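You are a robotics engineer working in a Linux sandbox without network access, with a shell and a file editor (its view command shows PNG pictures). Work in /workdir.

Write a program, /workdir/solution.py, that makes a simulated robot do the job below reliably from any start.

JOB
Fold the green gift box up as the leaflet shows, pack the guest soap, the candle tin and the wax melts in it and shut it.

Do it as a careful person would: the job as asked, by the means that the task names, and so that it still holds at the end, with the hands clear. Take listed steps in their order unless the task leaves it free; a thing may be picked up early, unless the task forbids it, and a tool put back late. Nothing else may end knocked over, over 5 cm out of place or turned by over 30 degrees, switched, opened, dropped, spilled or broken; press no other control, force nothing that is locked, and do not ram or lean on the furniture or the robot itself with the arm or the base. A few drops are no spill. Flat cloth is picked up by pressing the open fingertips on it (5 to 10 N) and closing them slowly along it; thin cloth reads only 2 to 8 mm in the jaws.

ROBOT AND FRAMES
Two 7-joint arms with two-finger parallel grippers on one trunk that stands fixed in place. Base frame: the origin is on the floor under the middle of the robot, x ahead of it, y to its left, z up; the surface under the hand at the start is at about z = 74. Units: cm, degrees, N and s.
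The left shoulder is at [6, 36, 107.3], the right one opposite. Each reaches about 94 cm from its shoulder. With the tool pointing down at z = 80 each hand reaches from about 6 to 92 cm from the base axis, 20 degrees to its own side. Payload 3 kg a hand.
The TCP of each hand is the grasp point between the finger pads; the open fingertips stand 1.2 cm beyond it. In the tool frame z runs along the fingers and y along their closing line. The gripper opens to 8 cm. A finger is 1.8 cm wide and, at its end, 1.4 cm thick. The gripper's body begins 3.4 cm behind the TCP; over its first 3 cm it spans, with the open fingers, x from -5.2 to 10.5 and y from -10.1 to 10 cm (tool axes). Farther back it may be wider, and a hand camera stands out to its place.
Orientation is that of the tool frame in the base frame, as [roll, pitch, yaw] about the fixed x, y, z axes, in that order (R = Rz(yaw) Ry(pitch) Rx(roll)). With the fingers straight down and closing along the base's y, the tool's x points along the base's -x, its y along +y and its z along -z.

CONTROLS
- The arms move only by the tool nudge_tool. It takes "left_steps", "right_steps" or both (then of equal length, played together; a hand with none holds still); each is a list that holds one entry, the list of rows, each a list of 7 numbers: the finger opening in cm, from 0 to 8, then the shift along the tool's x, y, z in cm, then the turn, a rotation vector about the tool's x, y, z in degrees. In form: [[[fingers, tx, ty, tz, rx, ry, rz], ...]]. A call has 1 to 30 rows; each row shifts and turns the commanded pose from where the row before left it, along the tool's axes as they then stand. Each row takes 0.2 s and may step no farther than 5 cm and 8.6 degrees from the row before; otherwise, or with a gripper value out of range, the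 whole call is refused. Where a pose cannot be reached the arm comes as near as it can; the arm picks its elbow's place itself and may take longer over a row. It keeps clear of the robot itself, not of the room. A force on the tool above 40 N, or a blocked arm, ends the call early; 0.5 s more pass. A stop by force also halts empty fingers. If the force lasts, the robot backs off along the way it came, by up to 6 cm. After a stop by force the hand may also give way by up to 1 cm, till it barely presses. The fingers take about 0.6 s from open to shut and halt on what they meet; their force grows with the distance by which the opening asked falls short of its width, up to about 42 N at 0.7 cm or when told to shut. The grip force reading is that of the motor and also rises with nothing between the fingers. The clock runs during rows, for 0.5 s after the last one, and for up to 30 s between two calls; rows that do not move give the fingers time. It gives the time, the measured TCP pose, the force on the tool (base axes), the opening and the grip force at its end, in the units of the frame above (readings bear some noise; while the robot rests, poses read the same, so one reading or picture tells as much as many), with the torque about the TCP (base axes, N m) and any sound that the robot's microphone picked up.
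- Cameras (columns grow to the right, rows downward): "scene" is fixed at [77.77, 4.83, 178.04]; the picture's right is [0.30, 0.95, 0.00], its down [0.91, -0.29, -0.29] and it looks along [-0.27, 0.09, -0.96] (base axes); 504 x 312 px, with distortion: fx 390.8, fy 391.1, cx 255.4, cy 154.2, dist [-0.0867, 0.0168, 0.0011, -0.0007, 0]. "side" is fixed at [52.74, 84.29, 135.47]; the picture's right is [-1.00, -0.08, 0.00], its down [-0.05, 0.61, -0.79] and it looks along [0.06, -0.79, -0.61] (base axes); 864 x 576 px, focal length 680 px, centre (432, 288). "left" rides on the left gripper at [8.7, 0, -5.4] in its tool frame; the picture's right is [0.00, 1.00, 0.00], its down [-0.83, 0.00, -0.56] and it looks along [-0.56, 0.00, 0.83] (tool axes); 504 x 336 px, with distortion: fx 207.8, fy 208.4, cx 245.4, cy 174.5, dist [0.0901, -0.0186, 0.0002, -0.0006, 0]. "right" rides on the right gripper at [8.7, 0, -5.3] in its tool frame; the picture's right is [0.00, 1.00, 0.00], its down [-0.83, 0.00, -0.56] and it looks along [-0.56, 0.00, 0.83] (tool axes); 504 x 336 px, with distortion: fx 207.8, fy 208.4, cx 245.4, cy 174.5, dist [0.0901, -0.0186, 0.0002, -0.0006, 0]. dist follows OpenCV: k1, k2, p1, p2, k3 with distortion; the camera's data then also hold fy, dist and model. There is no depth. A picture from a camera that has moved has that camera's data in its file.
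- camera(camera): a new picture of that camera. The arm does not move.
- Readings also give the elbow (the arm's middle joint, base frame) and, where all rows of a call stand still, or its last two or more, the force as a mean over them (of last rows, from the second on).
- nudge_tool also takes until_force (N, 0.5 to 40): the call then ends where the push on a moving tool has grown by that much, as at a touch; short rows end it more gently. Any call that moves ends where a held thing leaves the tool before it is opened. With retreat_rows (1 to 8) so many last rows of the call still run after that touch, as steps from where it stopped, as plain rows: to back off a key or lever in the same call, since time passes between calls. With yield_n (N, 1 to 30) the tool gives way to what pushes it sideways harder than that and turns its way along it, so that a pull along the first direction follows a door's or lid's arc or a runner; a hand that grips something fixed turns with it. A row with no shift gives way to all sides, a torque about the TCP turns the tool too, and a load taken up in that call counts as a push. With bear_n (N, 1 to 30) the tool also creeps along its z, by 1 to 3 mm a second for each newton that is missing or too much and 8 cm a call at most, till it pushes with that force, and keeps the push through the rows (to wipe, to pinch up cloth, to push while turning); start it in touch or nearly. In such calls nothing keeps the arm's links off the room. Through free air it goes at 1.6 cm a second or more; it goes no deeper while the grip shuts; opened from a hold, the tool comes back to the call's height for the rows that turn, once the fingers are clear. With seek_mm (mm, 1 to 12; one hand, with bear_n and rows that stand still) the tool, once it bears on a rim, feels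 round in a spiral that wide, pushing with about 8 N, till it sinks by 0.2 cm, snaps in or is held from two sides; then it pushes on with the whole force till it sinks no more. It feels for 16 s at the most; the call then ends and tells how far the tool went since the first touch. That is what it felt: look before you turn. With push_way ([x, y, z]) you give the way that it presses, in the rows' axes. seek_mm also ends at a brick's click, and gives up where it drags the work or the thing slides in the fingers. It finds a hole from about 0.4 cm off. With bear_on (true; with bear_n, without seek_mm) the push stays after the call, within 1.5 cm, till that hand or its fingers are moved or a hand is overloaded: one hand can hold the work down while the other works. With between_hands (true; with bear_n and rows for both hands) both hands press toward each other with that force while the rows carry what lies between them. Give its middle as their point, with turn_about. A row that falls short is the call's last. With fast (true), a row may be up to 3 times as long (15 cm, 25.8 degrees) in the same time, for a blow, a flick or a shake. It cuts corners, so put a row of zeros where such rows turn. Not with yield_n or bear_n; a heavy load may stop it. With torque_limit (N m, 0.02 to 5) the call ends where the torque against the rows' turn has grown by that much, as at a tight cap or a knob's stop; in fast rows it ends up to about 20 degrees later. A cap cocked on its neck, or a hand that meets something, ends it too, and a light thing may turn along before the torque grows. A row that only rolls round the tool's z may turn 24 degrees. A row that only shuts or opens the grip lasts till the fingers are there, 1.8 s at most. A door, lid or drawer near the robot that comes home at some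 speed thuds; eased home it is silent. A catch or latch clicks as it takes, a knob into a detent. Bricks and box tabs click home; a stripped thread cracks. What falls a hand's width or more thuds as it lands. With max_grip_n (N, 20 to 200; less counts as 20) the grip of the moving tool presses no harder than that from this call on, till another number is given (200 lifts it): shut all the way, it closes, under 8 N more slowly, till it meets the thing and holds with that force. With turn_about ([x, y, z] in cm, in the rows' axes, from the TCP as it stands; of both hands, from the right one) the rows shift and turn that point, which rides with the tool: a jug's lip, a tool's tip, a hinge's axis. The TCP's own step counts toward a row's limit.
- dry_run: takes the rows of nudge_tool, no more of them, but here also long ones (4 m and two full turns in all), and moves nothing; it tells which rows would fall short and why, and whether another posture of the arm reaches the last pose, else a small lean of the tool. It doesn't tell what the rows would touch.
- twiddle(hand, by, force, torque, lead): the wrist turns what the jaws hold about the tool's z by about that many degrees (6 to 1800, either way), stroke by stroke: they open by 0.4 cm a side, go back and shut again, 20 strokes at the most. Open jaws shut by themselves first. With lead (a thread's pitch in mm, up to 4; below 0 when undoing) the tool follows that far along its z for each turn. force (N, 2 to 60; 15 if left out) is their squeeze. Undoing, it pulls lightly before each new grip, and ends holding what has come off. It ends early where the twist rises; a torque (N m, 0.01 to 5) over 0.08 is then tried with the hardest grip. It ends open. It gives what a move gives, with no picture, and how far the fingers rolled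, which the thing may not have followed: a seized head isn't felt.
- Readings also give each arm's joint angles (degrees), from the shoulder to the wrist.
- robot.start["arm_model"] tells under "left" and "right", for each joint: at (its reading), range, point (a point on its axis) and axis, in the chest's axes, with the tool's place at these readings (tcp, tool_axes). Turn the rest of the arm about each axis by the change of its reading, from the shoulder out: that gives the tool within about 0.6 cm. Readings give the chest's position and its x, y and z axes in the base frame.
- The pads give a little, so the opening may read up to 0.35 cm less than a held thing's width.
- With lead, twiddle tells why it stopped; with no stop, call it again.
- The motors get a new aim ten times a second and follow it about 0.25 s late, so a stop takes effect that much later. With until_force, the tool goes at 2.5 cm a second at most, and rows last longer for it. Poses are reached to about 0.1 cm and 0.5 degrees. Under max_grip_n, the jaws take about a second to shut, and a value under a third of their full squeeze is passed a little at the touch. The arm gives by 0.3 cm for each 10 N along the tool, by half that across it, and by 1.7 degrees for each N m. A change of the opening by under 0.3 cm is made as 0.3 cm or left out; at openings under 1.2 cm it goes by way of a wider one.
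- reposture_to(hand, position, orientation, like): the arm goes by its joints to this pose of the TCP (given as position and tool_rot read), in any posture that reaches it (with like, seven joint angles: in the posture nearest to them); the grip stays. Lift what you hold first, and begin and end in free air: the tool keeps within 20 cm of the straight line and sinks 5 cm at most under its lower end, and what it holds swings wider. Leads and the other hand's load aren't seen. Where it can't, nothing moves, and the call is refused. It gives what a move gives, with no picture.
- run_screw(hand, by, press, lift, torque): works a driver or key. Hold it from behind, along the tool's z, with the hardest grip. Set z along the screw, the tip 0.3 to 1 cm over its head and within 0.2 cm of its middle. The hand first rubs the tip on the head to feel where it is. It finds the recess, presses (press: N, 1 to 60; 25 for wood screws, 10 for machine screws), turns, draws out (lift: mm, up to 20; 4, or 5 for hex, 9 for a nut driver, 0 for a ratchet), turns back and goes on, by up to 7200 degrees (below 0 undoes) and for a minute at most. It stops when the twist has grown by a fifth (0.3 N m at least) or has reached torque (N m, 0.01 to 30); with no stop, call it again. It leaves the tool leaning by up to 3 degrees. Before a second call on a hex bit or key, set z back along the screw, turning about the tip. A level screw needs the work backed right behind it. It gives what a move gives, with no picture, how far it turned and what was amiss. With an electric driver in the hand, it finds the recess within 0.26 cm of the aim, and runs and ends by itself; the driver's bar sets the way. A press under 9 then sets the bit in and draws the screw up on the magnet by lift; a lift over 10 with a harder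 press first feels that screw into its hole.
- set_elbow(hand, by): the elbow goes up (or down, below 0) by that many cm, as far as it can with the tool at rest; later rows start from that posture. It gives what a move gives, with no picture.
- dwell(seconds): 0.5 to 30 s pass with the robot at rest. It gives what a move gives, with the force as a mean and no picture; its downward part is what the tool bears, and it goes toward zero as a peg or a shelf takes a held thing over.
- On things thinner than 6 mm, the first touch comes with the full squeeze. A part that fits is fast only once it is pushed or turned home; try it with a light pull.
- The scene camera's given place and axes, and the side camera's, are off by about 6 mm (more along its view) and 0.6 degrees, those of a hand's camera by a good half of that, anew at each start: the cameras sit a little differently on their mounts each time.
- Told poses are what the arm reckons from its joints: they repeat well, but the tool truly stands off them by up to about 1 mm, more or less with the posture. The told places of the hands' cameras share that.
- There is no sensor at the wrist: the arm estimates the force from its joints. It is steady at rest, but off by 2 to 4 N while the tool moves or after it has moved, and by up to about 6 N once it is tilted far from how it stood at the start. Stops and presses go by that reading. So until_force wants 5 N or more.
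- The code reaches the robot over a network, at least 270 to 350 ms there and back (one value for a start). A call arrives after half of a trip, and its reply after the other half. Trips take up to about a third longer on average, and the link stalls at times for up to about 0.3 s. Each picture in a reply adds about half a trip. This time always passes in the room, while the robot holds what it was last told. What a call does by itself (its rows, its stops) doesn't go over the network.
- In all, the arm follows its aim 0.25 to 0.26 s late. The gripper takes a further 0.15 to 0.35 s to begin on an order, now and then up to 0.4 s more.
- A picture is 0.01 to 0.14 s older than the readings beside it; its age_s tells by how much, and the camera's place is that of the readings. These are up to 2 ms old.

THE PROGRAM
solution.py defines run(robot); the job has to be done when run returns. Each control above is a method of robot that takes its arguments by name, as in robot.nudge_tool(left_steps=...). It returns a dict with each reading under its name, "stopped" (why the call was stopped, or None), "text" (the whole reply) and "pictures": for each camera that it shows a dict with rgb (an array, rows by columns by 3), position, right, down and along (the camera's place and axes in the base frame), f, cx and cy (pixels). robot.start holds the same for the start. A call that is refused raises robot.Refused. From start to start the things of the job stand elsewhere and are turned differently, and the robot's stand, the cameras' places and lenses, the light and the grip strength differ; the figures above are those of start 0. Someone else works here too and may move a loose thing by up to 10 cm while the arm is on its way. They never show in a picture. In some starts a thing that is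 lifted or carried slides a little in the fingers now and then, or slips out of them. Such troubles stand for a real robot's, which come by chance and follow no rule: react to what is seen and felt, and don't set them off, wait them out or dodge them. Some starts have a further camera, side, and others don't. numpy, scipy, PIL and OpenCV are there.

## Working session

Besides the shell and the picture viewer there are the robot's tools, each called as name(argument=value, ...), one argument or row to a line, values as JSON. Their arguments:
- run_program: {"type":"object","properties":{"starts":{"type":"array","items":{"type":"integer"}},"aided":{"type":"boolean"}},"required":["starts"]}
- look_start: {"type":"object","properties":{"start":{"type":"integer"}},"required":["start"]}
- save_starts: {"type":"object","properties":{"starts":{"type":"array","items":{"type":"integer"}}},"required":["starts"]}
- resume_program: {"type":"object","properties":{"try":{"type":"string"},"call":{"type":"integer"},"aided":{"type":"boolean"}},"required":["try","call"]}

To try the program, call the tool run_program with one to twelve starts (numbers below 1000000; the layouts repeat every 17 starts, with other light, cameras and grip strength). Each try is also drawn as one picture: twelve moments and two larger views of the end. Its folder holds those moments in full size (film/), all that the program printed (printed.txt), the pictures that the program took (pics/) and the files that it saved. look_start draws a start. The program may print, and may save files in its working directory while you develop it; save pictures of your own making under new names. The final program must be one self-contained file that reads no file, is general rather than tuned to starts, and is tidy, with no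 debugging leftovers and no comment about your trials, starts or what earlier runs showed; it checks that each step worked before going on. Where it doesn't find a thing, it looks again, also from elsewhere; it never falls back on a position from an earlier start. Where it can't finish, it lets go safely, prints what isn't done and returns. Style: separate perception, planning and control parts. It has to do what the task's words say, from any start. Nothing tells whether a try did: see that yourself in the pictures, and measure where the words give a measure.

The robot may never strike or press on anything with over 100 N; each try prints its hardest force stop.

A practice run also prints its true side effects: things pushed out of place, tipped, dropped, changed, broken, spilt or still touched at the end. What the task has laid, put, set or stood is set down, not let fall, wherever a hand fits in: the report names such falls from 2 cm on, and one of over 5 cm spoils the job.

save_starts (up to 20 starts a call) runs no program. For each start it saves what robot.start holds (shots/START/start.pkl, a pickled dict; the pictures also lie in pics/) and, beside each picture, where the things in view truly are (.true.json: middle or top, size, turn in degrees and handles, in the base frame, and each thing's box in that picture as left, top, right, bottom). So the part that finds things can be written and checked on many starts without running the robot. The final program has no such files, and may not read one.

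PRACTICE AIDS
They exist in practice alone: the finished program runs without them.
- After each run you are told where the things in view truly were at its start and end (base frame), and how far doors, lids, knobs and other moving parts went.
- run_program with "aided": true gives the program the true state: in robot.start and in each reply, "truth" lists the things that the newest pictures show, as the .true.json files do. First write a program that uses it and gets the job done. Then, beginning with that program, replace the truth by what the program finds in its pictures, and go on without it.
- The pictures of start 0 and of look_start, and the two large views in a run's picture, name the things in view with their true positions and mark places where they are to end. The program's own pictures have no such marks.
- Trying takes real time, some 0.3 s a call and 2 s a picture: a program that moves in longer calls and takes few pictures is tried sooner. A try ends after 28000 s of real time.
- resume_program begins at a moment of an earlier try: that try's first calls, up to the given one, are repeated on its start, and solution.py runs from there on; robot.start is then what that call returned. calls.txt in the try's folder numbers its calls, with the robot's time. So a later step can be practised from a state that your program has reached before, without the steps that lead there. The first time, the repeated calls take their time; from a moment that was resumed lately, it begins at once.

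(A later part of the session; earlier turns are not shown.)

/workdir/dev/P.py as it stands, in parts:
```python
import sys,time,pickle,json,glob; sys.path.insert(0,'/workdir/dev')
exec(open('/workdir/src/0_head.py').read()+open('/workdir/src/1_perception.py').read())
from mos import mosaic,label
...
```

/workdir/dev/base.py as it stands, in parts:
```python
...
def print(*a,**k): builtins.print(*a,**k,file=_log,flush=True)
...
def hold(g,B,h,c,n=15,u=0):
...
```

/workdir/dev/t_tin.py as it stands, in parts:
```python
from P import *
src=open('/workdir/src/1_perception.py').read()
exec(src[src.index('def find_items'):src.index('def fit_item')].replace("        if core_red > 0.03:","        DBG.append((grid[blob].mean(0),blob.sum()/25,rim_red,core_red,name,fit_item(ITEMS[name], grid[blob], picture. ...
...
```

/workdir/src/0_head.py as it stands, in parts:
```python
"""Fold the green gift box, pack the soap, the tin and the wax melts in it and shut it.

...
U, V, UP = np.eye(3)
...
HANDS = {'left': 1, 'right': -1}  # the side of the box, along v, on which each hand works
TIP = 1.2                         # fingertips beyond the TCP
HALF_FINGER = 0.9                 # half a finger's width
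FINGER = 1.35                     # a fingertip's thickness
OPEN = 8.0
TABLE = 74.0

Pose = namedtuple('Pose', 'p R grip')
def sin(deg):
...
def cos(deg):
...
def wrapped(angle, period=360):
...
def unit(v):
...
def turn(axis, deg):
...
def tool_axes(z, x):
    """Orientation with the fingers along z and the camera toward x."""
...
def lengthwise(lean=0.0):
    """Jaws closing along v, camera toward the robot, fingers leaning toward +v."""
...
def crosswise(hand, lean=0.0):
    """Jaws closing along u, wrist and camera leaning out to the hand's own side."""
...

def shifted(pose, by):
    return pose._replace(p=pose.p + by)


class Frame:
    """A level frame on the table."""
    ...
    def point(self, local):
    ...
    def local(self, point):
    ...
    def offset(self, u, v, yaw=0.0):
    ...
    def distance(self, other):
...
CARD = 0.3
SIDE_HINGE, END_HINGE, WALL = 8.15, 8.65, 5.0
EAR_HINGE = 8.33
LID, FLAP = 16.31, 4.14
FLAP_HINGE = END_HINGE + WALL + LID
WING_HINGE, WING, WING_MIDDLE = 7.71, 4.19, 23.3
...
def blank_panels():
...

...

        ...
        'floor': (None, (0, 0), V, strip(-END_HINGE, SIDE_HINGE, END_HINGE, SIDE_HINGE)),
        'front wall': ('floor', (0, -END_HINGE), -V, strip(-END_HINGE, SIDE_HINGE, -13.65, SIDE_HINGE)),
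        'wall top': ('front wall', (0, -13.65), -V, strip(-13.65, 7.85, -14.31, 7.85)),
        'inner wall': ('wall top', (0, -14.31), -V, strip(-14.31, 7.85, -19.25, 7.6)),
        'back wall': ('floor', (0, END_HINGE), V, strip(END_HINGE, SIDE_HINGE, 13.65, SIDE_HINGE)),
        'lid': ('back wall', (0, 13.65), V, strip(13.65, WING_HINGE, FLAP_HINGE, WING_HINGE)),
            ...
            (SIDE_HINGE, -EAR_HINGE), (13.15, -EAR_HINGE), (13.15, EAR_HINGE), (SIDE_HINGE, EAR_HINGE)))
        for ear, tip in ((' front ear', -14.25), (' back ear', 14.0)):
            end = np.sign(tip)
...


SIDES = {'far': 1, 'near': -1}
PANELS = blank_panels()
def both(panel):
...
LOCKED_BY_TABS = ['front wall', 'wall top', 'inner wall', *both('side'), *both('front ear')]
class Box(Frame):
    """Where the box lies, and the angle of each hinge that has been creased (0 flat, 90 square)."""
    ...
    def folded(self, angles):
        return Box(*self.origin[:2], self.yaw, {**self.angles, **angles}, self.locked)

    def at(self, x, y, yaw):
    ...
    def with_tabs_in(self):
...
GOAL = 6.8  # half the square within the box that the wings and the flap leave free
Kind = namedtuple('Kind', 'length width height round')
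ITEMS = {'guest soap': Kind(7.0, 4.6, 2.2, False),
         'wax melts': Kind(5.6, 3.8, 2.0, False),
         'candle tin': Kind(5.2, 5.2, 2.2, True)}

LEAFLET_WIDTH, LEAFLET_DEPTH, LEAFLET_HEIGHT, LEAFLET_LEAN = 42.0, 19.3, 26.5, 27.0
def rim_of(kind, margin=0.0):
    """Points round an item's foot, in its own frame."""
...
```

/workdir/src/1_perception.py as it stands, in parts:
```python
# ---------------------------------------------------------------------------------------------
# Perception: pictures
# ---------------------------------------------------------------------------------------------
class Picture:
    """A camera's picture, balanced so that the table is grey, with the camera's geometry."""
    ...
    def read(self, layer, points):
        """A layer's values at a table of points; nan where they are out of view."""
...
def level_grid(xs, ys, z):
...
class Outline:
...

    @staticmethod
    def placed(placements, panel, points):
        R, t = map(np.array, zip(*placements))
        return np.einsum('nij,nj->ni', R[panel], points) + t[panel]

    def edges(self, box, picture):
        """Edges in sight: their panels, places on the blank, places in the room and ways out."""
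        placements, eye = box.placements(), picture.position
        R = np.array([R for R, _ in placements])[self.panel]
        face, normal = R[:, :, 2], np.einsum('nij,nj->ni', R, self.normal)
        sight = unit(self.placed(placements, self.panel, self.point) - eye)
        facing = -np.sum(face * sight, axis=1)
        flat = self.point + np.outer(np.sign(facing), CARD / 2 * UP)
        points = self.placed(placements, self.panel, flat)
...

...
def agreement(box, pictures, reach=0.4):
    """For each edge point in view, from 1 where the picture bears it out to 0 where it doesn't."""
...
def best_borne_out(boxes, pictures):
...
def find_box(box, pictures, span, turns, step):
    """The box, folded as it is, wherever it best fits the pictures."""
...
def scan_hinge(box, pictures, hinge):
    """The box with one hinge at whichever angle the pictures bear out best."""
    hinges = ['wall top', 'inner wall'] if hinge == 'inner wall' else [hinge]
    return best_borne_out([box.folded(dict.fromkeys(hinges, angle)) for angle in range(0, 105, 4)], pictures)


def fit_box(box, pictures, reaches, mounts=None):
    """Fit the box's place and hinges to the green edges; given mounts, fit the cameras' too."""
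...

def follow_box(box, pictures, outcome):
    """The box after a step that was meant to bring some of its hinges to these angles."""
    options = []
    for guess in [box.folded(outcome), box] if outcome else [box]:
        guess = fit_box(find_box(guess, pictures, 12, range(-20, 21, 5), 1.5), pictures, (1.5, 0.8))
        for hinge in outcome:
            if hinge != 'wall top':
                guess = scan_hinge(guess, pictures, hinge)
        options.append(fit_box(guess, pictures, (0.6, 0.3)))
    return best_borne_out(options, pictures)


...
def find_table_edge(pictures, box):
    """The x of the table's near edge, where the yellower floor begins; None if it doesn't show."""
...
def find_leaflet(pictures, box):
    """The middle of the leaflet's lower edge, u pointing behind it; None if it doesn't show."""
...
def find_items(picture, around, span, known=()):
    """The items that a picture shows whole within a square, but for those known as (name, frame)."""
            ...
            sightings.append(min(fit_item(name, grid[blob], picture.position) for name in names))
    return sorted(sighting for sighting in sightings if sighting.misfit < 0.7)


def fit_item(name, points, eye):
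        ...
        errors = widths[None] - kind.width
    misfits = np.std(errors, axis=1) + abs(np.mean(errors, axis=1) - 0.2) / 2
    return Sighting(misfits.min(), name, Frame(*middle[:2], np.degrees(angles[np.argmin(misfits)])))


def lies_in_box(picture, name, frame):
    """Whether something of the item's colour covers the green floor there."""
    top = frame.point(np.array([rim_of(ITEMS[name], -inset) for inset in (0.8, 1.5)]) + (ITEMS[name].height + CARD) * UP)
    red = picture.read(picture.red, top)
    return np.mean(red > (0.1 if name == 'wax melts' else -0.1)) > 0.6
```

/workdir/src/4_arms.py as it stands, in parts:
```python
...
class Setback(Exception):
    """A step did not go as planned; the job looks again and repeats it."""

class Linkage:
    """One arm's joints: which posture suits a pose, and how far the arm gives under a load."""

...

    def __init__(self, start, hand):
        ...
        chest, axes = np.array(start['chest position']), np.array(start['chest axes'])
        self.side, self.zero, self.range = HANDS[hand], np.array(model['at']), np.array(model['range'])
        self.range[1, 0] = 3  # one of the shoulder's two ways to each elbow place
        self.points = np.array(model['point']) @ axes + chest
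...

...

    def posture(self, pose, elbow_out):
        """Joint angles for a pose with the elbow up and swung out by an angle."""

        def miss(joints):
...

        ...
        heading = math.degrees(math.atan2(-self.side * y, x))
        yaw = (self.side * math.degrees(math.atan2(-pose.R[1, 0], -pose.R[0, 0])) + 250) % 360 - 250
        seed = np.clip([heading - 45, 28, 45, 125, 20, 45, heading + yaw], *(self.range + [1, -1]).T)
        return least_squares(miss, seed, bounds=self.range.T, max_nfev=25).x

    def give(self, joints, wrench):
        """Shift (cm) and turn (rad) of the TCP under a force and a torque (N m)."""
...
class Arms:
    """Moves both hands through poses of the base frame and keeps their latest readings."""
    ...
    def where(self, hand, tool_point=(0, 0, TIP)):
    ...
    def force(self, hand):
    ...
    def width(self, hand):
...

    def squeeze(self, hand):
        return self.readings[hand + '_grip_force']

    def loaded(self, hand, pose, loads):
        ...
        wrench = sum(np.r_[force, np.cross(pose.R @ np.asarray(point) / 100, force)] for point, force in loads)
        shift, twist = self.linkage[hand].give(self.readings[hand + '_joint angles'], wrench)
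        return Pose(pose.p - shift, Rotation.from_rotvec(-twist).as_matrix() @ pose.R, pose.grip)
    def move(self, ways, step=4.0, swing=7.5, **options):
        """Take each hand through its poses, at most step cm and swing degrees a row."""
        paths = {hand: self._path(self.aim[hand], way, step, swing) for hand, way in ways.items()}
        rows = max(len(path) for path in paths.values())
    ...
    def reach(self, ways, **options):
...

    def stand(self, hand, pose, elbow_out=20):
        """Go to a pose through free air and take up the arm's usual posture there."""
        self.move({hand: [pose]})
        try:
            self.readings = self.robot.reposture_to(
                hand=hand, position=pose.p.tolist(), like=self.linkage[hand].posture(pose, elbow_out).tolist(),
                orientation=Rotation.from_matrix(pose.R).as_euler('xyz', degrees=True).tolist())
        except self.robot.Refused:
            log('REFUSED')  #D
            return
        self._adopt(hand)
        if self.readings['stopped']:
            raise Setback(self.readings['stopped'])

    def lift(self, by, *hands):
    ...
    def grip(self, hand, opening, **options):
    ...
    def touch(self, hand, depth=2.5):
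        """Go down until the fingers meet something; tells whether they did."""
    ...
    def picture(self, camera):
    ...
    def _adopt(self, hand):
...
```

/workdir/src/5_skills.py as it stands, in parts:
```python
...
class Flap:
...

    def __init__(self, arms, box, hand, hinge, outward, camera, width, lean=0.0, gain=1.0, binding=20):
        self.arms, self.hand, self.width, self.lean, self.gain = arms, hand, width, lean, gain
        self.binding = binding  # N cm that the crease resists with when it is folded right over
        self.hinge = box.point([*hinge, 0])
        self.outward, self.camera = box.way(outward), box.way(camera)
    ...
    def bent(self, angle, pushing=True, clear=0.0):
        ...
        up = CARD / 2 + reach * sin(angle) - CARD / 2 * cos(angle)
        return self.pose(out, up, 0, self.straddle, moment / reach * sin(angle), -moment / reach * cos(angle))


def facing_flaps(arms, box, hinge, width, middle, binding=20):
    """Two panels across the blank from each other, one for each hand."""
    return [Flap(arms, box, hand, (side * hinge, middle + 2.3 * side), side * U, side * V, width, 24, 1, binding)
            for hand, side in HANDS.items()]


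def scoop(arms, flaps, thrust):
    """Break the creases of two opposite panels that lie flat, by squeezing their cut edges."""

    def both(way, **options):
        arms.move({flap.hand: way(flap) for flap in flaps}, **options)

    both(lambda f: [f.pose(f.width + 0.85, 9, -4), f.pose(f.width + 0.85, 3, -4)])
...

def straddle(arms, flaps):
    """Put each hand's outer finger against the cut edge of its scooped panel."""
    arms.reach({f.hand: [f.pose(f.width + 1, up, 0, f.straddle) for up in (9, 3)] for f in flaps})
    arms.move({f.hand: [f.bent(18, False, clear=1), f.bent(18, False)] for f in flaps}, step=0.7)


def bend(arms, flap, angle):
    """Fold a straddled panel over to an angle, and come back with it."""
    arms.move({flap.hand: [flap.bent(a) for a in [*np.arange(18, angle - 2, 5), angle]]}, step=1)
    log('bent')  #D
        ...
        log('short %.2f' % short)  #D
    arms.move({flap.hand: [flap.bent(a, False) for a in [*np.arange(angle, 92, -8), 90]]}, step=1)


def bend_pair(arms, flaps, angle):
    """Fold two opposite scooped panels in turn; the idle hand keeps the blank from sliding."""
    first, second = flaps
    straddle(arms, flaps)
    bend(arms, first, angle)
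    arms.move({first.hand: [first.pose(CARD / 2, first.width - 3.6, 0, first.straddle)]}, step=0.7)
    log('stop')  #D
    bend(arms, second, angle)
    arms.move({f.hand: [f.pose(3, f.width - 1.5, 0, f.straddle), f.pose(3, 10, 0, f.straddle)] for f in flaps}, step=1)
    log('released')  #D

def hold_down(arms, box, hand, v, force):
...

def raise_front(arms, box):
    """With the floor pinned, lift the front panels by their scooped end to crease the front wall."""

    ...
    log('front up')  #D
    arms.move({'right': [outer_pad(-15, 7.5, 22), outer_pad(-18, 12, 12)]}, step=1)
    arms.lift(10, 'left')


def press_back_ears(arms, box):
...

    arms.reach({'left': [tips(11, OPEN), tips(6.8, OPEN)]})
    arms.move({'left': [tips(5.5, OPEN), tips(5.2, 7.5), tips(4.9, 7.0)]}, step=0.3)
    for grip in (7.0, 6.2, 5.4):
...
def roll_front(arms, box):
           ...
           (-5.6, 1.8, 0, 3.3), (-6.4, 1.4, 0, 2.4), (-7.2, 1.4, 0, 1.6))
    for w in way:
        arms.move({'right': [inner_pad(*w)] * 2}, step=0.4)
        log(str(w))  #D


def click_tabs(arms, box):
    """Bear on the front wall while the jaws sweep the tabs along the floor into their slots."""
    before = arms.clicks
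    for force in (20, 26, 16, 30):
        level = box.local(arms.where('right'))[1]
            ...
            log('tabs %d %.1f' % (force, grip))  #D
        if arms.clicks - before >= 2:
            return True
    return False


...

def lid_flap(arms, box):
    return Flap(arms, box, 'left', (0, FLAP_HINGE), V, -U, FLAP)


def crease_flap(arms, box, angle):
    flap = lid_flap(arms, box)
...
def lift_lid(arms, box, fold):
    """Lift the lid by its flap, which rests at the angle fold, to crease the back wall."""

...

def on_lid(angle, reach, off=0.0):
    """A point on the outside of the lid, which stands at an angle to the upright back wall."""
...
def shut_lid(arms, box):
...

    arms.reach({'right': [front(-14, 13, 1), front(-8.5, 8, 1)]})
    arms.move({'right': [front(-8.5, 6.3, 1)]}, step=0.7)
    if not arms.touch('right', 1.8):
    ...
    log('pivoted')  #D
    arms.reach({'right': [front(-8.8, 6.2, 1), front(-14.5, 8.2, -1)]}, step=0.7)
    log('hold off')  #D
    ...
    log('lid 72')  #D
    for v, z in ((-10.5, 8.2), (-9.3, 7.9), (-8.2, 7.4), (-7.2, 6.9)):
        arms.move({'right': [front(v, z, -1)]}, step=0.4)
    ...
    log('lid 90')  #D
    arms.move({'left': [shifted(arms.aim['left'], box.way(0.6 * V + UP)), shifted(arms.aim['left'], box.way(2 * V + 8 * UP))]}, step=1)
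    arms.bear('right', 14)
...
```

```bash
cd /workdir && python3 - <<'E'
import re
def edit(path, pairs):
    s=open(path).read()
    for a,b in pairs:
        assert s.count(a)==1,(path,a,s.count(a))
        s=s.replace(a,b)
    open(path,'w').write(s)
edit('src/0_head.py',[
("""         'wax melts': Kind(5.6, 3.8, 2.0, False),
         'candle tin': Kind(5.2, 5.2, 2.2, True)}""","""         'candle tin': Kind(5.2, 5.2, 2.2, True),
         'wax melts': Kind(5.6, 3.8, 2.0, False)}"""),
("""def shifted(pose, by):""","""def wrist_angle(hand, R):
    \"\"\"How far the hand is turned about the vertical, within the range of its wrist.\"\"\"
    middle = -HANDS[hand] * np.mean(WRIST_RANGE)
    return middle + wrapped(math.degrees(math.atan2(-R[1, 0], -R[0, 0])) - middle)


def shifted(pose, by):"""),
("TABLE = 74.0\n","WRIST_RANGE = (-65, 195)          # of the right hand; the left one's is its mirror image\nTABLE = 74.0\n"),
])
edit('src/1_perception.py',[
("abs(np.mean(errors, axis=1) - 0.2) / 2","abs(np.mean(errors, axis=1)) / 2"),
("sighting.misfit < 0.7","sighting.misfit < 0.8"),
("""def follow_box(box, pictures, outcome):
    \"\"\"The box after a step that was meant to bring some of its hinges to these angles.\"\"\"
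    options = []
    for guess in [box.folded(outcome), box] if outcome else [box]:
        guess = fit_box(find_box(guess, pictures, 12, range(-20, 21, 5), 1.5), pictures, (1.5, 0.8))
        for hinge in outcome:
            if hinge != 'wall top':
                guess = scan_hinge(guess, pictures, hinge)
        options.append(fit_box(guess, pictures, (0.6, 0.3)))
    return best_borne_out(options, pictures)
""","""def follow_box(guesses, pictures, hinges):
    \"\"\"The box that the pictures show, given guesses at it and the hinges that may have moved.\"\"\"
    options = []
    for box in guesses:
        box = fit_box(find_box(box, pictures, 12, range(-20, 21, 5), 1.5), pictures, (1.5, 0.8))
        for hinge in hinges:
            box = scan_hinge(box, pictures, hinge)
        options.append(fit_box(box, pictures, (0.6, 0.3)))
        if np.mean(agreement(options[-1], pictures)) > 0.88:
            break
    return best_borne_out(options, pictures)
"""),
("""    hinges = ['wall top', 'inner wall'] if hinge == 'inner wall' else [hinge]
    return best_borne_out([box.folded(dict.fromkeys(hinges, angle)) for angle in range(0, 105, 4)], pictures)""",
"""    if box.locked and hinge in LOCKED_BY_TABS:
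        return box
    return best_borne_out([box.folded({hinge: angle}) for angle in range(0, 105, 4)], pictures)"""),
("""def lies_in_box(picture, name, frame):
    \"\"\"Whether something of the item's colour covers the green floor there.\"\"\"
    top = frame.point(np.array([rim_of(ITEMS[name], -inset) for inset in (0.8, 1.5)]) + (ITEMS[name].height + CARD) * UP)
    red = picture.read(picture.red, top)
    return np.mean(red > (0.1 if name == 'wax melts' else -0.1)) > 0.6""",
"""def in_view(picture, name, frame):
    return not np.isnan(picture.read(picture.red, frame.point([rim_of(ITEMS[name], 2.5)]))).any()


def lies_in_box(picture, name, frame):
    \"\"\"Whether something of the item's colour covers the green floor there.\"\"\"
    rings = np.array([rim_of(ITEMS[name], -inset) for inset in (0.8, 1.5)])
    red = picture.read(picture.red, frame.point(rings + (ITEMS[name].height + CARD) * UP))
    return np.mean(red > (0.1 if name == 'wax melts' else -0.1)) > 0.6"""),
])
edit('src/0_head.py',[
("""        return Box(*self.origin[:2], self.yaw, {**self.angles, **angles}, self.locked)
""","""        if 'inner wall' in angles:  # the two creases of the roll-over move alike
            angles = {'wall top': angles['inner wall'], **angles}
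        return Box(*self.origin[:2], self.yaw, {**self.angles, **angles}, self.locked)
""")])
edit('src/4_arms.py',[
("""    def posture(self, pose, elbow_out):
        \"\"\"Joint angles for a pose with the elbow up and swung out by an angle.\"\"\"
""","""    def posture(self, pose):
        \"\"\"Joint angles for a pose with the elbow up; the right one stays in, clear of the room.\"\"\"
        wrist = pose.p - 20 * pose.R[:, 2]
        elbow_out = np.interp(wrist[1], [-26, -8], [4, 20])
"""),
("""        yaw = (self.side * math.degrees(math.atan2(-pose.R[1, 0], -pose.R[0, 0])) + 250) % 360 - 250
""","""        yaw = self.side * wrist_angle(self.hand, pose.R)
"""),
("""        self.side, self.zero, self.range = HANDS[hand], np.array(model['at']), np.array(model['range'])
""","""        self.hand, self.side = hand, HANDS[hand]
        self.zero, self.range = np.array(model['at']), np.array(model['range'])
"""),
("self._path(self.aim[hand], way, step, swing)","self._path(hand, way, step, swing)"),
("""    def stand(self, hand, pose, elbow_out=20):
        \"\"\"Go to a pose through free air and take up the arm's usual posture there.\"\"\"
        self.move({hand: [pose]})
        try:
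            self.readings = self.robot.reposture_to(
                hand=hand, position=pose.p.tolist(), like=self.linkage[hand].posture(pose, elbow_out).tolist(),
                orientation=Rotation.from_matrix(pose.R).as_euler('xyz', degrees=True).tolist())
        except self.robot.Refused:
            log('REFUSED')  #D
            return
        self._adopt(hand)
        if self.readings['stopped']:
            raise Setback(self.readings['stopped'])
""","""    def stand(self, ways):
        \"\"\"Go through free air, and take up each arm's usual posture at the end of its way.\"\"\"
        self.move(ways)
        for hand in ways:
            pose = self.aim[hand]
            posture = self.linkage[hand].posture(pose)
            if abs(posture - self.joints(hand)).max() < 15:
                continue
            try:
                self.readings = self.robot.reposture_to(
                    hand=hand, position=pose.p.tolist(), like=posture.tolist(),
                    orientation=Rotation.from_matrix(pose.R).as_euler('xyz', degrees=True).tolist())
            except self.robot.Refused:
                log('REFUSED ' + hand)  #D
                continue
            self._adopt(hand)
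            if self.readings['stopped']:
                raise Setback(self.readings['stopped'])
"""),
("""    def squeeze(self, hand):
        return self.readings[hand + '_grip_force']
""","""    def joints(self, hand):
        return self.readings[hand + '_joint angles']
"""),
("give(self.readings[hand + '_joint angles'], wrench)","give(self.joints(hand), wrench)"),
("""    @staticmethod
    def _path(start, way, step, swing):
        path = []
        for goal in way:
            twist = Rotation.from_matrix(start.R.T @ goal.R).as_rotvec()
            rows = max(1, math.ceil(np.linalg.norm(goal.p - start.p) / step),
                       math.ceil(math.degrees(np.linalg.norm(twist)) / swing))
            for part in np.arange(1, rows + 1) / rows:
                R = start.R @ Rotation.from_rotvec(twist * part).as_matrix()
                path.append(Pose(start.p + (goal.p - start.p) * part, R, goal.grip))
            start = goal
        return path
""","""    def _path(self, hand, way, step, swing):
        path, start = [], self.aim[hand]
        for goal in way:
            yaw = wrist_angle(hand, goal.R) - wrist_angle(hand, start.R)
            tilt = Rotation.from_matrix(start.R.T @ turn(UP, -yaw) @ goal.R).as_rotvec()
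            rows = max(1, math.ceil(np.linalg.norm(goal.p - start.p) / step),
                       math.ceil(np.linalg.norm(np.degrees(start.R @ tilt) + yaw * UP) / swing))
            for part in np.arange(1, rows + 1) / rows:
                R = turn(UP, yaw * part) @ start.R @ Rotation.from_rotvec(tilt * part).as_matrix()
                path.append(Pose(start.p + (goal.p - start.p) * part, R, goal.grip))
            start = goal
        return path
"""),
("""class Linkage:""","""class Unfinished(Exception):
    \"\"\"The job cannot go on.\"\"\"


class Linkage:"""),
])
E
cat > src/3_planning.py <<'E'


# ---------------------------------------------------------------------------------------------
# Planning
# ---------------------------------------------------------------------------------------------

Block = namedtuple('Block', 'frame half_u half_v height')

# Heights of the fingertips above the table.
GRASP_HEIGHT, OVER_ITEMS, OVER_WALLS, OVER_ALL = 0.9, 4.2, 7.4, 29.0

PACKING = {'guest soap': (2.1, 3.0, 90), 'candle tin': (0, -3.8, 90), 'wax melts': (-3.7, 2.3, 0)}  # u, v, turn


class Scene:
    """What is known of the table and the things on it."""

    def __init__(self):
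        self.table_edge = self.leaflet = self.box = None
        self.items = {}

    def inside(self, name):
        return name in self.items and within_walls(self.box, self.items[name])

    def packed(self, name):
        """Whether an item lies in the box and clear of where the wings and the flap will go."""
        return self.inside(name) and abs(self.box.local(self.items[name].point(rim_of(ITEMS[name])))).max() < GOAL + 0.7

    def move_box(self, box):
        for name in filter(self.inside, ITEMS):
            u, v, _ = self.box.local(self.items[name].origin)
            self.items[name] = box.offset(u, v, self.items[name].yaw - self.box.yaw)
        self.box = box

    def obstacles(self, but):
        """Everything that the right hand must miss when it handles an item."""
        box, wall, middle = self.box, WALL + CARD, LEAFLET_DEPTH / 2
        blocks = [Block(self.leaflet.offset(middle, 0), middle, LEAFLET_WIDTH / 2, LEAFLET_HEIGHT)]
        for name, frame in self.items.items():
            if name != but:
                kind = ITEMS[name]
                turns, half = ((0, 30, 60), 0.4) if kind.round else ((0,), 0.5)
                blocks += [Block(frame.offset(0, 0, by), half * kind.length, half * kind.width, kind.height + CARD)
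                           for by in turns]
        if box.angles:
            blocks += [Block(box.offset(side * SIDE_HINGE, 0), CARD / 2, END_HINGE, wall) for side in (-1, 1)]
            blocks += [Block(box.offset(0, side * EAR_HINGE), SIDE_HINGE, 0.45, wall) for side in (-1, 1)]
            blocks.append(Block(box.offset(0, 22), SIDE_HINGE, 7, 16))
            if not box.locked:
                blocks.append(Block(box.offset(0, -12), SIDE_HINGE, 4, 8))
        return blocks


def within_walls(box, frame):
    return box.locked and abs(box.local(frame.origin)).max() < SIDE_HINGE


def gap(points, blocks):
    """How near the points, taken along their last axis but one, come to any of the blocks."""
    gaps = []
    for frame, half_u, half_v, height in blocks:
        beyond = abs(frame.local(points)) - [half_u, half_v, height]
        gaps.append(np.linalg.norm(np.maximum(beyond, 0), axis=-1) + np.minimum(beyond.max(axis=-1), 0))
    return np.min(gaps, axis=(0, -1))


class Grasp(namedtuple('Grasp', 'name spot axes opening')):
    """A hold on an item from above: the jaws close across the spot's u."""

    def at(self, point, yaw=None):
        return self._replace(spot=Frame(*point[:2], self.spot.yaw if yaw is None else yaw))

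    def pose(self, z, grip=0.0):
        return self.spot.pose((0, 0, z), self.axes, grip)

    def item_points(self, z=GRASP_HEIGHT):
        return self.spot.point(rim_of(ITEMS[self.name]) + (z - GRASP_HEIGHT) * UP)

    def finger_points(self, z=GRASP_HEIGHT):
        pad = self.opening / 2
        return self._placed([(x, side * y, TIP) for side in (-1, 1) for x in (-HALF_FINGER, 0, HALF_FINGER)
                             for y in (pad, pad + FINGER + 0.1)], z)

    def body_points(self, z=GRASP_HEIGHT):
        """Points a little outside the gripper's body and its camera."""
        return self._placed([(x, y, -5) for x in (-4, 4) for y in (-11.5, -6, 6, 11.5)] + [(12, 0, -6), (-6.5, 0, -6)], z)

    def hand_points(self, z=GRASP_HEIGHT):
        return np.r_[self.finger_points(z), self.body_points(z)]

    def _placed(self, points, z):
        pose = self.pose(z)
        return pose.p + np.array(points) @ pose.R.T


def work_place(scene):
    """Where the blank leaves room for the hands before the leaflet and lies well on the table."""
    hands = np.array([(24, -15, 0), (24, 15, 0), (21, 36, 0)])
    for x in np.arange(max(scene.table_edge + 16, 49), scene.table_edge + 11, -0.5):
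        place = Frame(x, 6, -2)
        if np.all(scene.leaflet.local(place.point(hands))[:, 0] < 0):
            break
    return place


def lane(box, place):
    """The ground that the blank sweeps on its way to the work place, and the fingers there."""
    blocks = [Block(place.offset(0, 7), 16, 30, 9)]
    for part in np.linspace(0, 1, 8):
        x, y, _ = box.origin + part * (place.origin - box.origin)
        blocks.append(Block(Frame(x, y, box.yaw + part * wrapped(place.yaw - box.yaw)).offset(0, 7.4), 13.2, 26.8, 9))
    return blocks


def in_the_way(scene, blocks):
    return [name for name, frame in scene.items.items() if gap(frame.point(rim_of(ITEMS[name])), blocks) < 1.5]


def lean_to_reach(frame, shoulder):
    """How far the fingers have to point outward to reach a place."""
    return np.interp(np.linalg.norm((frame.origin - shoulder)[:2]), [76, 82, 86, 90], [0, 14, 25, 38])


def plan_grasp(scene, name, shoulder, like=90):
    """The grasp with most room round the hand, near a wrist angle, and the room that it has."""
    kind, frame, blocks = ITEMS[name], scene.items[name], scene.obstacles(name)
    lean, outward = lean_to_reach(frame, shoulder), unit((frame.origin - shoulder) * [1, 1, 0])
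    options = []
    for yaw in np.arange(-180, 360, 15) if kind.round else frame.yaw + np.arange(-360, 361, 180):
        spot = Frame(*frame.origin[:2], yaw)
        way = outward @ spot.R
        for spare in (1.4, 0.9, 0.5) if WRIST_RANGE[0] <= yaw <= WRIST_RANGE[1] else ():
            grasp = Grasp(name, spot, turn(np.cross(way, UP), lean) @ lengthwise(), kind.width + 2 * spare)
            room, body = min(gap(grasp.hand_points(), blocks), spare), grasp.body_points()
            low = max(0, TABLE + 4 - body[:, 2].min()) + 4 * abs(way[1]) * sin(lean)
            wide = max(0, abs(body[:, 1]).max() - abs(shoulder[1]) - 12)
            options.append((room - 0.3 * low - 0.1 * wide - 0.002 * abs(yaw - like), room, grasp))
    _, room, grasp = max(options, key=lambda option: option[0])
    return grasp, room


def free_ground(scene, step):
    return level_grid(np.arange(scene.table_edge + 7, 73, step), np.arange(-38, -19, step), TABLE).reshape(-1, 1, 3)


def plan_parking(scene, grasp, keep_clear):
    """The same grasp over the nearest free spot on the right hand's side of the table."""
    spots, blocks = free_ground(scene, 1.0), scene.obstacles(grasp.name)
    shifts = spots - grasp.spot.origin
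    item = grasp.item_points() + shifts
    room = np.minimum(gap(item, blocks) - 2, gap(grasp.hand_points() + shifts, blocks))
    merit = 8 * np.minimum(room, 2.5) + 30 * np.minimum(gap(item, keep_clear), 3.5) - np.linalg.norm(shifts[:, 0], axis=1)
    return grasp.at(spots[np.argmax(merit), 0])


def plan_packing(scene, grasp):
    """The grasp over the item's place in the box, or over the nearest with room; None without any."""
    box, blocks, (u, v, square) = scene.box, scene.obstacles(grasp.name), PACKING[grasp.name]
    spots = np.array([u, v, 0]) + level_grid(*[np.arange(-10, 10.1, 0.4)] * 2, CARD).reshape(-1, 1, 3)
    options = []
    for by in (0, 90):
        yaws = box.yaw + square + by + np.arange(-360, 361, 180)
        yaw = min(yaws[(yaws >= WRIST_RANGE[0]) & (yaws <= WRIST_RANGE[1])], key=lambda yaw: abs(yaw - grasp.spot.yaw))
        centred = grasp.at(box.origin, yaw)._replace(opening=ITEMS[grasp.name].width + 0.9)
        item = centred.item_points() + box.way(spots)
        room = np.min([gap(item, blocks), gap(centred.hand_points() + box.way(spots), blocks),
                       GOAL + 0.3 - abs(box.local(item)).max(axis=(1, 2))], axis=0)
        merit = np.minimum(room, 0.3) - 0.01 * np.linalg.norm(spots[:, 0, :2] - [u, v], axis=1) - by / 3000
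        best = np.argmax(merit)
        options.append((merit[best], room[best], centred.at(box.point(spots[best, 0]))))
    _, room, target = max(options, key=lambda option: option[0])
    return target if room > 0.1 else None


def plan_route(scene, grasp, target):
    """Poses that carry an item low from one grasp to another and turn it where there is room."""
    box, blocks = scene.box, scene.obstacles(grasp.name)
    if within_walls(box, grasp.spot):
        return [grasp.pose(OVER_WALLS), target.pose(OVER_WALLS)]
    if within_walls(box, target.spot):
        entry = target.at(box.point((box.local(target.spot.origin)[0], -15, 0)))
        return plan_route(scene, grasp, entry) + [entry.pose(OVER_WALLS), target.pose(OVER_WALLS)]

    def carried(hold):
        return np.r_[hold.hand_points(OVER_ITEMS), hold.item_points(OVER_ITEMS)]

    spots = np.r_[free_ground(scene, 3.0), [[grasp.spot.origin], [target.spot.origin]]]
    turning = [grasp.at(grasp.spot.origin, yaw) for yaw in np.linspace(grasp.spot.yaw, target.spot.yaw, 8)]
    room = np.min([gap(carried(hold) + part * (spots - hold.spot.origin), blocks) for hold, part in
                   [(hold, 1) for hold in turning] + [(end, k / 8) for end in (grasp, target) for k in range(1, 8)]], axis=0)
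    length = sum(np.linalg.norm(spots[:, 0] - end.spot.origin, axis=1) for end in (grasp, target))
    via = spots[np.argmax(40 * np.minimum(room, 0.75) - length), 0]
    return [hold.pose(OVER_ITEMS) for hold in (grasp, grasp.at(via), target.at(via), target)]
E
python3 - <<'E'
s=open('/workdir/src/5_skills.py').read()
def rep(a,b):
    global s
    assert s.count(a)==1,(a,s.count(a)); s=s.replace(a,b)
rep('''    def __init__(self, arms, box, hand, hinge, outward, camera, width, lean=0.0, gain=1.0, binding=20):
        self.arms, self.hand, self.width, self.lean, self.gain = arms, hand, width, lean, gain
        self.binding = binding  # N cm that the crease resists with when it is folded right over
''','''    def __init__(self, arms, box, name, hand, hinge, outward, camera, width, lean=0.0, gain=1.0, binding=20):
        self.arms, self.hand, self.width, self.lean, self.gain = arms, hand, width, lean, gain
        self.angle, self.standing = box[name], box[name] > 40
        self.binding = binding  # N cm that the crease resists with when it is folded right over
''')
rep('''def facing_flaps(arms, box, hinge, width, middle, binding=20):
    """Two panels across the blank from each other, one for each hand."""
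    return [Flap(arms, box, hand, (side * hinge, middle + 2.3 * side), side * U, side * V, width, 24, 1, binding)
            for hand, side in HANDS.items()]
''','''    def start(self):
        """The angle at which the pad takes the panel up for bending."""
        return min(self.angle, 85) if self.standing else 18


def facing_flaps(arms, box, panel, hinge, width, middle, binding):
    """Two panels across the blank from each other, with a hand brought over each."""
    flaps = [Flap(arms, box, name, hand, (side * hinge, middle + 2.3 * side), side * U, side * V, width, 24, 1, binding)
             for name, (hand, side) in zip(both(panel), HANDS.items())]
    arms.move({hand: [arms.aim[hand]._replace(R=box.R @ crosswise(hand, 24))] for hand in HANDS})
    arms.stand({hand: [box.pose((8 * side, middle + 7 * side, 15), crosswise(hand, 24), OPEN)]
                for hand, side in HANDS.items()})
    return flaps


def wings(arms, box):
    return facing_flaps(arms, box, 'wing', WING_HINGE, WING, WING_MIDDLE, 20)


def sides(arms, box):
    return facing_flaps(arms, box, 'side', SIDE_HINGE, WALL, -2, 55)


def lid_flap(arms, box):
    return Flap(arms, box, 'flap', 'left', (0, FLAP_HINGE), V, -U, FLAP)


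def ends(arms, box):
    return [lid_flap(arms, box), Flap(arms, box, 'inner wall', 'right', (0, -14.1), -V, -U, 5.0, gain=1.2)]
''')
s=s.replace("-moment / reach * cos(angle))\n\n\n    def start","-moment / reach * cos(angle))\n\n    def start")
rep('''def lid_flap(arms, box):
    return Flap(arms, box, 'left', (0, FLAP_HINGE), V, -U, FLAP)


''','')
rep('''    def both(way, **options):
        arms.move({flap.hand: way(flap) for flap in flaps}, **options)
''','''    def both(way, **options):
        arms.move({flap.hand: way(flap) for flap in flaps}, **options)
''')
i=s.index('def scoop(');j=s.index('def straddle(')
s=s[:i]+s[i:j].replace('both(','together(')+s[j:]
rep('''    """Put each hand's outer finger against the cut edge of its scooped panel."""
    arms.reach({f.hand: [f.pose(f.width + 1, up, 0, f.straddle) for up in (9, 3)] for f in flaps})
    arms.move({f.hand: [f.bent(18, False, clear=1), f.bent(18, False)] for f in flaps}, step=0.7)
''','''    """Put each hand's outer finger against the cut edge of its panel, scooped or standing."""

    def above(flap):
        out, up = (flap.width * cos(flap.start()) + 2.5, 6) if flap.standing else (flap.width + 1, 3)
        return [flap.pose(out, height, 0, flap.straddle) for height in (9, up)]

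    arms.reach({f.hand: above(f) for f in flaps})
    arms.move({f.hand: [f.bent(f.start(), False, clear=2.3 if f.standing else 1), f.bent(f.start(), False)]
               for f in flaps}, step=0.7)
''')
rep("np.arange(18, angle - 2, 5)","np.arange(flap.start(), angle - 2, 5)")
rep('''90]]}, step=1)


def bend_pair(arms, flaps, angle):
    """Fold two opposite scooped panels in turn; the idle hand keeps the blank from sliding."""
    first, second = flaps
    straddle(arms, flaps)
    bend(arms, first, angle)
    arms.move({first.hand: [first.pose(CARD / 2, first.width - 3.6, 0, first.straddle)]}, step=0.7)
    log('stop')  #D
    bend(arms, second, angle)
''','''90]]}, step=1)
    flap.standing = True


def bend_pair(arms, flaps, angle, enough):
    """Fold two opposite panels in turn; the idle hand keeps the blank from sliding."""
    straddle(arms, flaps)
    for flap, idle in zip(flaps, flaps[::-1]):
        if flap.angle < enough:
            if idle.standing:
                arms.move({idle.hand: [idle.pose(CARD / 2, idle.width - 3.6, 0, idle.straddle)]}, step=0.7)
            bend(arms, flap, angle)
''')
rep('''def raise_front(arms, box):''','''def fold_ears(arms, box, hand, ear, enough):
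    """Turn a pair of ears in with one hand while the other pins the blank."""
    other, v = ('right', -11) if hand == 'left' else ('left', 12.5)
    arms.stand({hand: [box.pose((0, 18 * HANDS[hand], 16), crosswise(hand, 10), OPEN)]})
    hold_down(arms, box, other, v, 15)
    for name in ('near', 'far'):
        if box[name + ' ' + ear] < enough:
            fold_ear(arms, box, hand, SIDES[name])


def raise_front(arms, box):''')
rep("""    arms.move({'right': [outer_pad(-15, 7.5, 22), outer_pad(-18, 12, 12)]}, step=1)
    arms.lift(10, 'left')
""","""    arms.move({'right': [outer_pad(-15, 7.5, 22), outer_pad(-18, 12, 12)]}, step=1)
""")
rep("""    arms.reach({'left': [tips(11, OPEN), tips(6.8, OPEN)]})
""","""    arms.stand({'left': [box.pose((0, 14, 18), crosswise('left'), OPEN)]})
    arms.reach({'left': [tips(11, OPEN), tips(6.8, OPEN)]})
""")
rep('''    for w in way:
        arms.move({'right': [inner_pad(*w)] * 2}, step=0.4)
        log(str(w))  #D
''','''    for place in way:
        arms.move({'right': [inner_pad(*place)] * 2}, step=0.4)
        log(str(place))  #D
''')
rep('''    before = arms.clicks
''','')
rep('''        if arms.clicks - before >= 2:
            return True
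    return False
''','''        if arms.clicks >= 2:
            break
    arms.grip('right', 3)
''')
rep('''def crease_flap(arms, box, angle):''','''def lock_front(arms, box):
    """Stand the front wall up, roll it over the ears and click its two tabs home."""
    if box['front wall'] > 75 and box['wall top'] + box['inner wall'] > 155:
        pinch_front(arms, box)
    else:
        press_back_ears(arms, box)
        roll_front(arms, box)
        arms.lift(8, 'left')
    click_tabs(arms, box)


def crease_flap(arms, box, angle):''')
rep('''def on_lid(angle, reach, off=0.0):''','''def crease_back(arms, box):
    """Crease the lid's flap, lift the lid by it and crease the back wall; the front wall is held."""
    pinch_front(arms, box)
    fold = box['flap']
    if fold < 45:
        crease_flap(arms, box, 120)
        fold = 62
    if box['back wall'] < 4:
        lift_lid(arms, box, fold)
    raise_back(arms, box)
    arms.move({'left': [behind_lid(box, 36, 12)]})
    arms.grip('right', 4)


def on_lid(angle, reach, off=0.0):''')
rep('''    arms.reach({'right': [front(-14, 13, 1), front(-8.5, 8, 1)]})
''','''    arms.stand({'left': [behind_lid(box, 37, 27)], 'right': [front(-14, 15, 1)]})
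    arms.reach({'left': [behind_lid(box, 37, 9), behind_lid(box, 28, 7)], 'right': [front(-8.5, 8, 1)]})
''')
rep("front(-8.8, 6.2, 1), front(-14.5, 8.2, -1)]","front(-8.8, 6.2, 1), front(-14.5, 8.2, -1), front(-14.5, 10.2, -1)]")
rep("((-10.5, 8.2), (-9.3, 7.9),","((-11.5, 10.2), (-10.2, 9.4), (-9.3, 7.9),")
i=s.index("    arms.move({'left': [shifted(arms.aim['left'], box.way(0.6")
s=s[:i]+'''    arms.move({'left': [shifted(arms.aim['left'], box.way(way)) for way in (0.6 * V + UP, 2 * V + 8 * UP)]}, step=1)
    arms.move({'right': [front(-6.5, 5.15, 1)] * 2}, step=0.2, until_force=20)
    log('pressed')  #D
    arms.lift(3, 'right')


# ---------------------------------------------------------------------------------------------
# Control: carrying
# ---------------------------------------------------------------------------------------------

def drag(arms, box, goal):
    """Slide the flat blank along the table with the left fingertips."""
    hold_down(arms, box, 'left', 6, 16)
    start, slip = arms.aim['left'], 1.1
    shift = slip * (goal.point(6 * V) - box.point(6 * V))
    twist = np.clip(slip * wrapped(goal.yaw - box.yaw), -50, 50)
    arms.move({'left': [Pose(start.p + shift, turn(UP, twist) @ start.R, OPEN)]}, step=1.5, swing=3, bear_n=16)


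def hover(arms, grasp, z):
    """Bring the open right hand over an item, from above everything else if it has far to go."""
    aim, goal = arms.aim['right'], grasp.pose(z, grasp.opening)
    if np.linalg.norm((goal.p - aim.p)[:2]) > 5 or abs(wrist_angle('right', goal.R) - wrist_angle('right', aim.R)) > 20:
        above = grasp.pose(OVER_ALL, grasp.opening)
        arms.stand({'right': [shifted(aim, (above.p[2] - aim.p[2]) * UP), above]})
    arms.reach({'right': [goal]}, step=3)


def holds(arms, name):
    return arms.aim['right'].grip == 0 and abs(arms.width('right') - ITEMS[name].width) < 0.6


def pick(arms, grasp, floor):
    """Come down round an item and grip it gently."""
    z = floor + GRASP_HEIGHT
    if arms.move({'right': [grasp.pose(z, grasp.opening)]}, step=0.5, until_force=8):
        raise Setback('the fingers came down on something')
    arms.move({'right': [grasp.pose(z)] * 7}, max_grip_n=20)
    log('gripped')  #D
    if not holds(arms, grasp.name):
        raise Setback('the %s is not squarely in the jaws' % grasp.name)


def carry(arms, name, route):
    arms.move({'right': route[:1]}, step=1)
    arms.reach({'right': route[1:]}, step=2, swing=6)
    log('carried')  #D
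    if not holds(arms, name):
        raise Setback('the %s slipped out of the jaws' % name)


def put(arms, grasp, floor):
    """Lower the held item until it stands, and let it go."""
    z = floor + GRASP_HEIGHT
    arms.move({'right': [grasp.pose(z - 0.4)]}, step=0.3, until_force=6)
    log('down')  #D
    if arms.where('right')[2] > TABLE + z + 1.2:
        raise Setback('the %s came down on something' % grasp.name)
    opening = ITEMS[grasp.name].width + 0.9
    arms.grip('right', opening)
    arms.move({'right': [grasp.pose(OVER_WALLS + 1, opening)]}, step=1.5, max_grip_n=200)


# ---------------------------------------------------------------------------------------------
# Control: standing back
# ---------------------------------------------------------------------------------------------

def let_go(arms):
    """Set down whatever item is held, open the jaws a little and draw the fingers straight back."""
    if arms.aim['right'].grip == 0 and arms.width('right') > 3:
        arms.touch('right', max(0.3, arms.where('right')[2] - TABLE - 0.5))
    for hand in HANDS:
        if arms.aim[hand].grip < 2.5:
            arms.grip(hand, min(OPEN, max(arms.width(hand) + 1, 3)), max_grip_n=200)
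    low = [hand for hand in HANDS if arms.where(hand)[2] < TABLE + 12]
    if low:
        arms.move({hand: [shifted(arms.aim[hand], -5 * arms.aim[hand].R[:, 2])] for hand in low}, step=1.5)


def stand_back(arms, frame, views):
    """Draw the hands up and apart along a frame's v, and then to their places for looking."""
    ways = {}
    for hand, view in views.items():
        aim, side = arms.aim[hand], HANDS[hand]
        _, out, up = frame.local(view.p) - frame.local(aim.p)
        ways[hand] = [shifted(aim, frame.way((0, side * max(0, side * by), max(0, up)))) for by in (0, out)]
    arms.move(ways)
    arms.stand({hand: [view] for hand, view in views.items()})
'''
open('/workdir/src/5_skills.py','w').write(s)
E
cat > src/6_job.py <<'E'


# ---------------------------------------------------------------------------------------------
# The job: looking
# ---------------------------------------------------------------------------------------------

LOOKING = tool_axes([-sin(10), 0, -cos(10)], -U)


class Eyes:
    """Brings the cameras to where they see well and keeps the scene up to date."""

    def __init__(self, arms, scene):
        self.arms, self.scene = arms, scene
        self.mounts = {hand: np.zeros(6) for hand in HANDS}

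    def take(self, *cameras):
        return [Picture(camera, self.arms.picture(camera), self.mounts.get(camera, np.zeros(6))) for camera in cameras]

    def survey(self, first_pictures):
        """Find the blank, the table's edge and the leaflet's stand."""
        scene, cameras = self.scene, ('scene', *HANDS)
        pictures = [Picture(camera, first_pictures[camera]) for camera in cameras]
        for view in [None, (45, 20), (60, 34), (40, 34)]:
            if view:
                self.arms.stand({hand: [Frame(view[0], side * view[1], 0).pose((0, 0, 36), lengthwise(), OPEN)]
                                 for hand, side in HANDS.items()})
                pictures = self.take(*cameras)
            box = fit_box(find_box(Box(60, 5, 0), pictures, 28, range(-180, 180, 6), 2), pictures, (2, 1, 0.6))
            if np.mean(agreement(box, pictures, 1)) > 0.3:
                scene.box = box
                scene.table_edge = scene.table_edge or find_table_edge(pictures, box)
                scene.leaflet = scene.leaflet or find_leaflet(pictures, box)
                if scene.table_edge and scene.leaflet:
                    return
        raise Unfinished('the box, the leaflet or the edge of the table cannot be seen')

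    def calibrate(self):
        """Measure how the hands' cameras sit, from two views of the flat blank by each."""
        pictures = self.look()
        frame = self.facing(self.scene.box)
        self.arms.move({hand: [frame.pose((2 * side, 11 + 19 * side, 20), crosswise(hand), OPEN)]
                        for hand, side in HANDS.items()})
        pictures, mounts = pictures + self.take(*HANDS), dict(self.mounts)
        box = fit_box(self.scene.box, pictures, (2, 1, 0.5, 0.3), mounts)
        log('calibrated %.2f' % np.mean(agreement(box, pictures)), mounts)  #D
        if np.mean(agreement(box, pictures)) < 0.8:
            raise Setback('the two views of the blank disagree')
        self.mounts, self.scene.box = mounts, box
        self.calibrated = True

    @staticmethod
    def facing(box):
        """The box's frame, as far as the hands can turn with it."""
        return Frame(*box.origin[:2], np.clip(wrapped(box.yaw), -30, 30))

    def look(self, expected=None):
        """Stand back and see how the box and the items round it lie, given how the box should be."""
        scene = self.scene
        guesses = [expected, scene.box] if expected else [scene.box]
        hinges = [hinge for hinge in PANELS if guesses[0][hinge] != scene.box[hinge] and hinge != 'wall top']
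        left = (-2, 32, 27) if guesses[0]['back wall'] > 10 else (-2, 22, 20)
        for shift in [(0, 0), (4, 2), (-4, -2)]:
            frame = self.facing(guesses[0]).offset(*shift)
            stand_back(self.arms, frame, {'left': frame.pose(left, LOOKING, OPEN),
                                          'right': frame.pose((-2, -12, 20), LOOKING, OPEN)})
            pictures = self.take(*HANDS)
            box = follow_box(guesses, pictures, hinges)
            seen(box, pictures)  #D
            if np.mean(agreement(box, pictures, 0.4 if self.calibrated else 1)) > 0.65:
                scene.move_box(box)
                self.note_items(pictures[1])
                return pictures
            found = find_box(box, pictures + self.take('scene'), 24, range(-60, 61, 6), 2)
            guesses = [guess.at(*found.origin[:2], found.yaw) for guess in guesses]
            hinges = [hinge for hinge in PANELS if hinge in {*hinges, *box.angles} - {'wall top'}]
        raise Unfinished('the box cannot be made out')

    def note_items(self, picture):
        """Take note of the items that a picture shows, and forget those that it should and doesn't."""
        scene = self.scene
        inside = [(name, scene.items[name]) for name in filter(scene.inside, ITEMS)]
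        in_place = {name: frame for name, frame in inside if lies_in_box(picture, name, frame)}
        sightings = {}
        for name in ITEMS:
            others = [(other, frame) for other, frame in in_place.items() if other != name]
            if name in in_place or not sightings:
                for sighting in find_items(picture, picture.position, 45, others)[::-1]:
                    if sighting.frame.origin[0] > scene.table_edge:
                        sightings[sighting.name] = sighting.frame
        for name, frame in list(scene.items.items()):
            if name not in in_place and in_view(picture, name, frame):
                del scene.items[name]
        scene.items.update(sightings)
        seen_items(scene, sightings)  #D

    def search_items(self):
        """Look over the right hand's side of the table until every item has been seen."""
        scene, near = self.scene, self.scene.table_edge + 17
        for x, y, axes in [(near, -22, LOOKING), (66, -26, lengthwise()), (near, -36, LOOKING), (58, -6, lengthwise())]:
            if len(scene.items) < len(ITEMS):
                aim, view = self.arms.aim['right'], Frame(x, y, 0).pose((0, 0, OVER_ALL), axes, OPEN)
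                self.arms.stand({'right': [shifted(aim, (view.p[2] - aim.p[2]) * UP), view]})
                self.note_items(*self.take('right'))


# ---------------------------------------------------------------------------------------------
# The job: its steps
# ---------------------------------------------------------------------------------------------

Fold = namedtuple('Fold', 'what hinges least usual action')

FOLDS = [
    Fold('break the creases of the wings', both('wing'), 9, 18,
         lambda arms, box, again: scoop(arms, wings(arms, box), 24 + 2 * again)),
    Fold('stand the wings up', both('wing'), 85, 90,
         lambda arms, box, again: bend_pair(arms, wings(arms, box), 164 + 2 * again, 85)),
    Fold('break the creases of the sides', both('side'), 9, 18,
         lambda arms, box, again: scoop(arms, sides(arms, box), 24 + 2 * again)),
    Fold('stand the sides up', both('side'), 68, 78,
         lambda arms, box, again: bend_pair(arms, sides(arms, box), 148 + 2 * again, 68)),
    Fold('turn the back ears in', both('back ear'), 72, 88,
         lambda arms, box, again: fold_ears(arms, box, 'left', 'back ear', 72)),
    Fold('turn the front ears in', both('front ear'), 72, 88,
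         lambda arms, box, again: fold_ears(arms, box, 'right', 'front ear', 72)),
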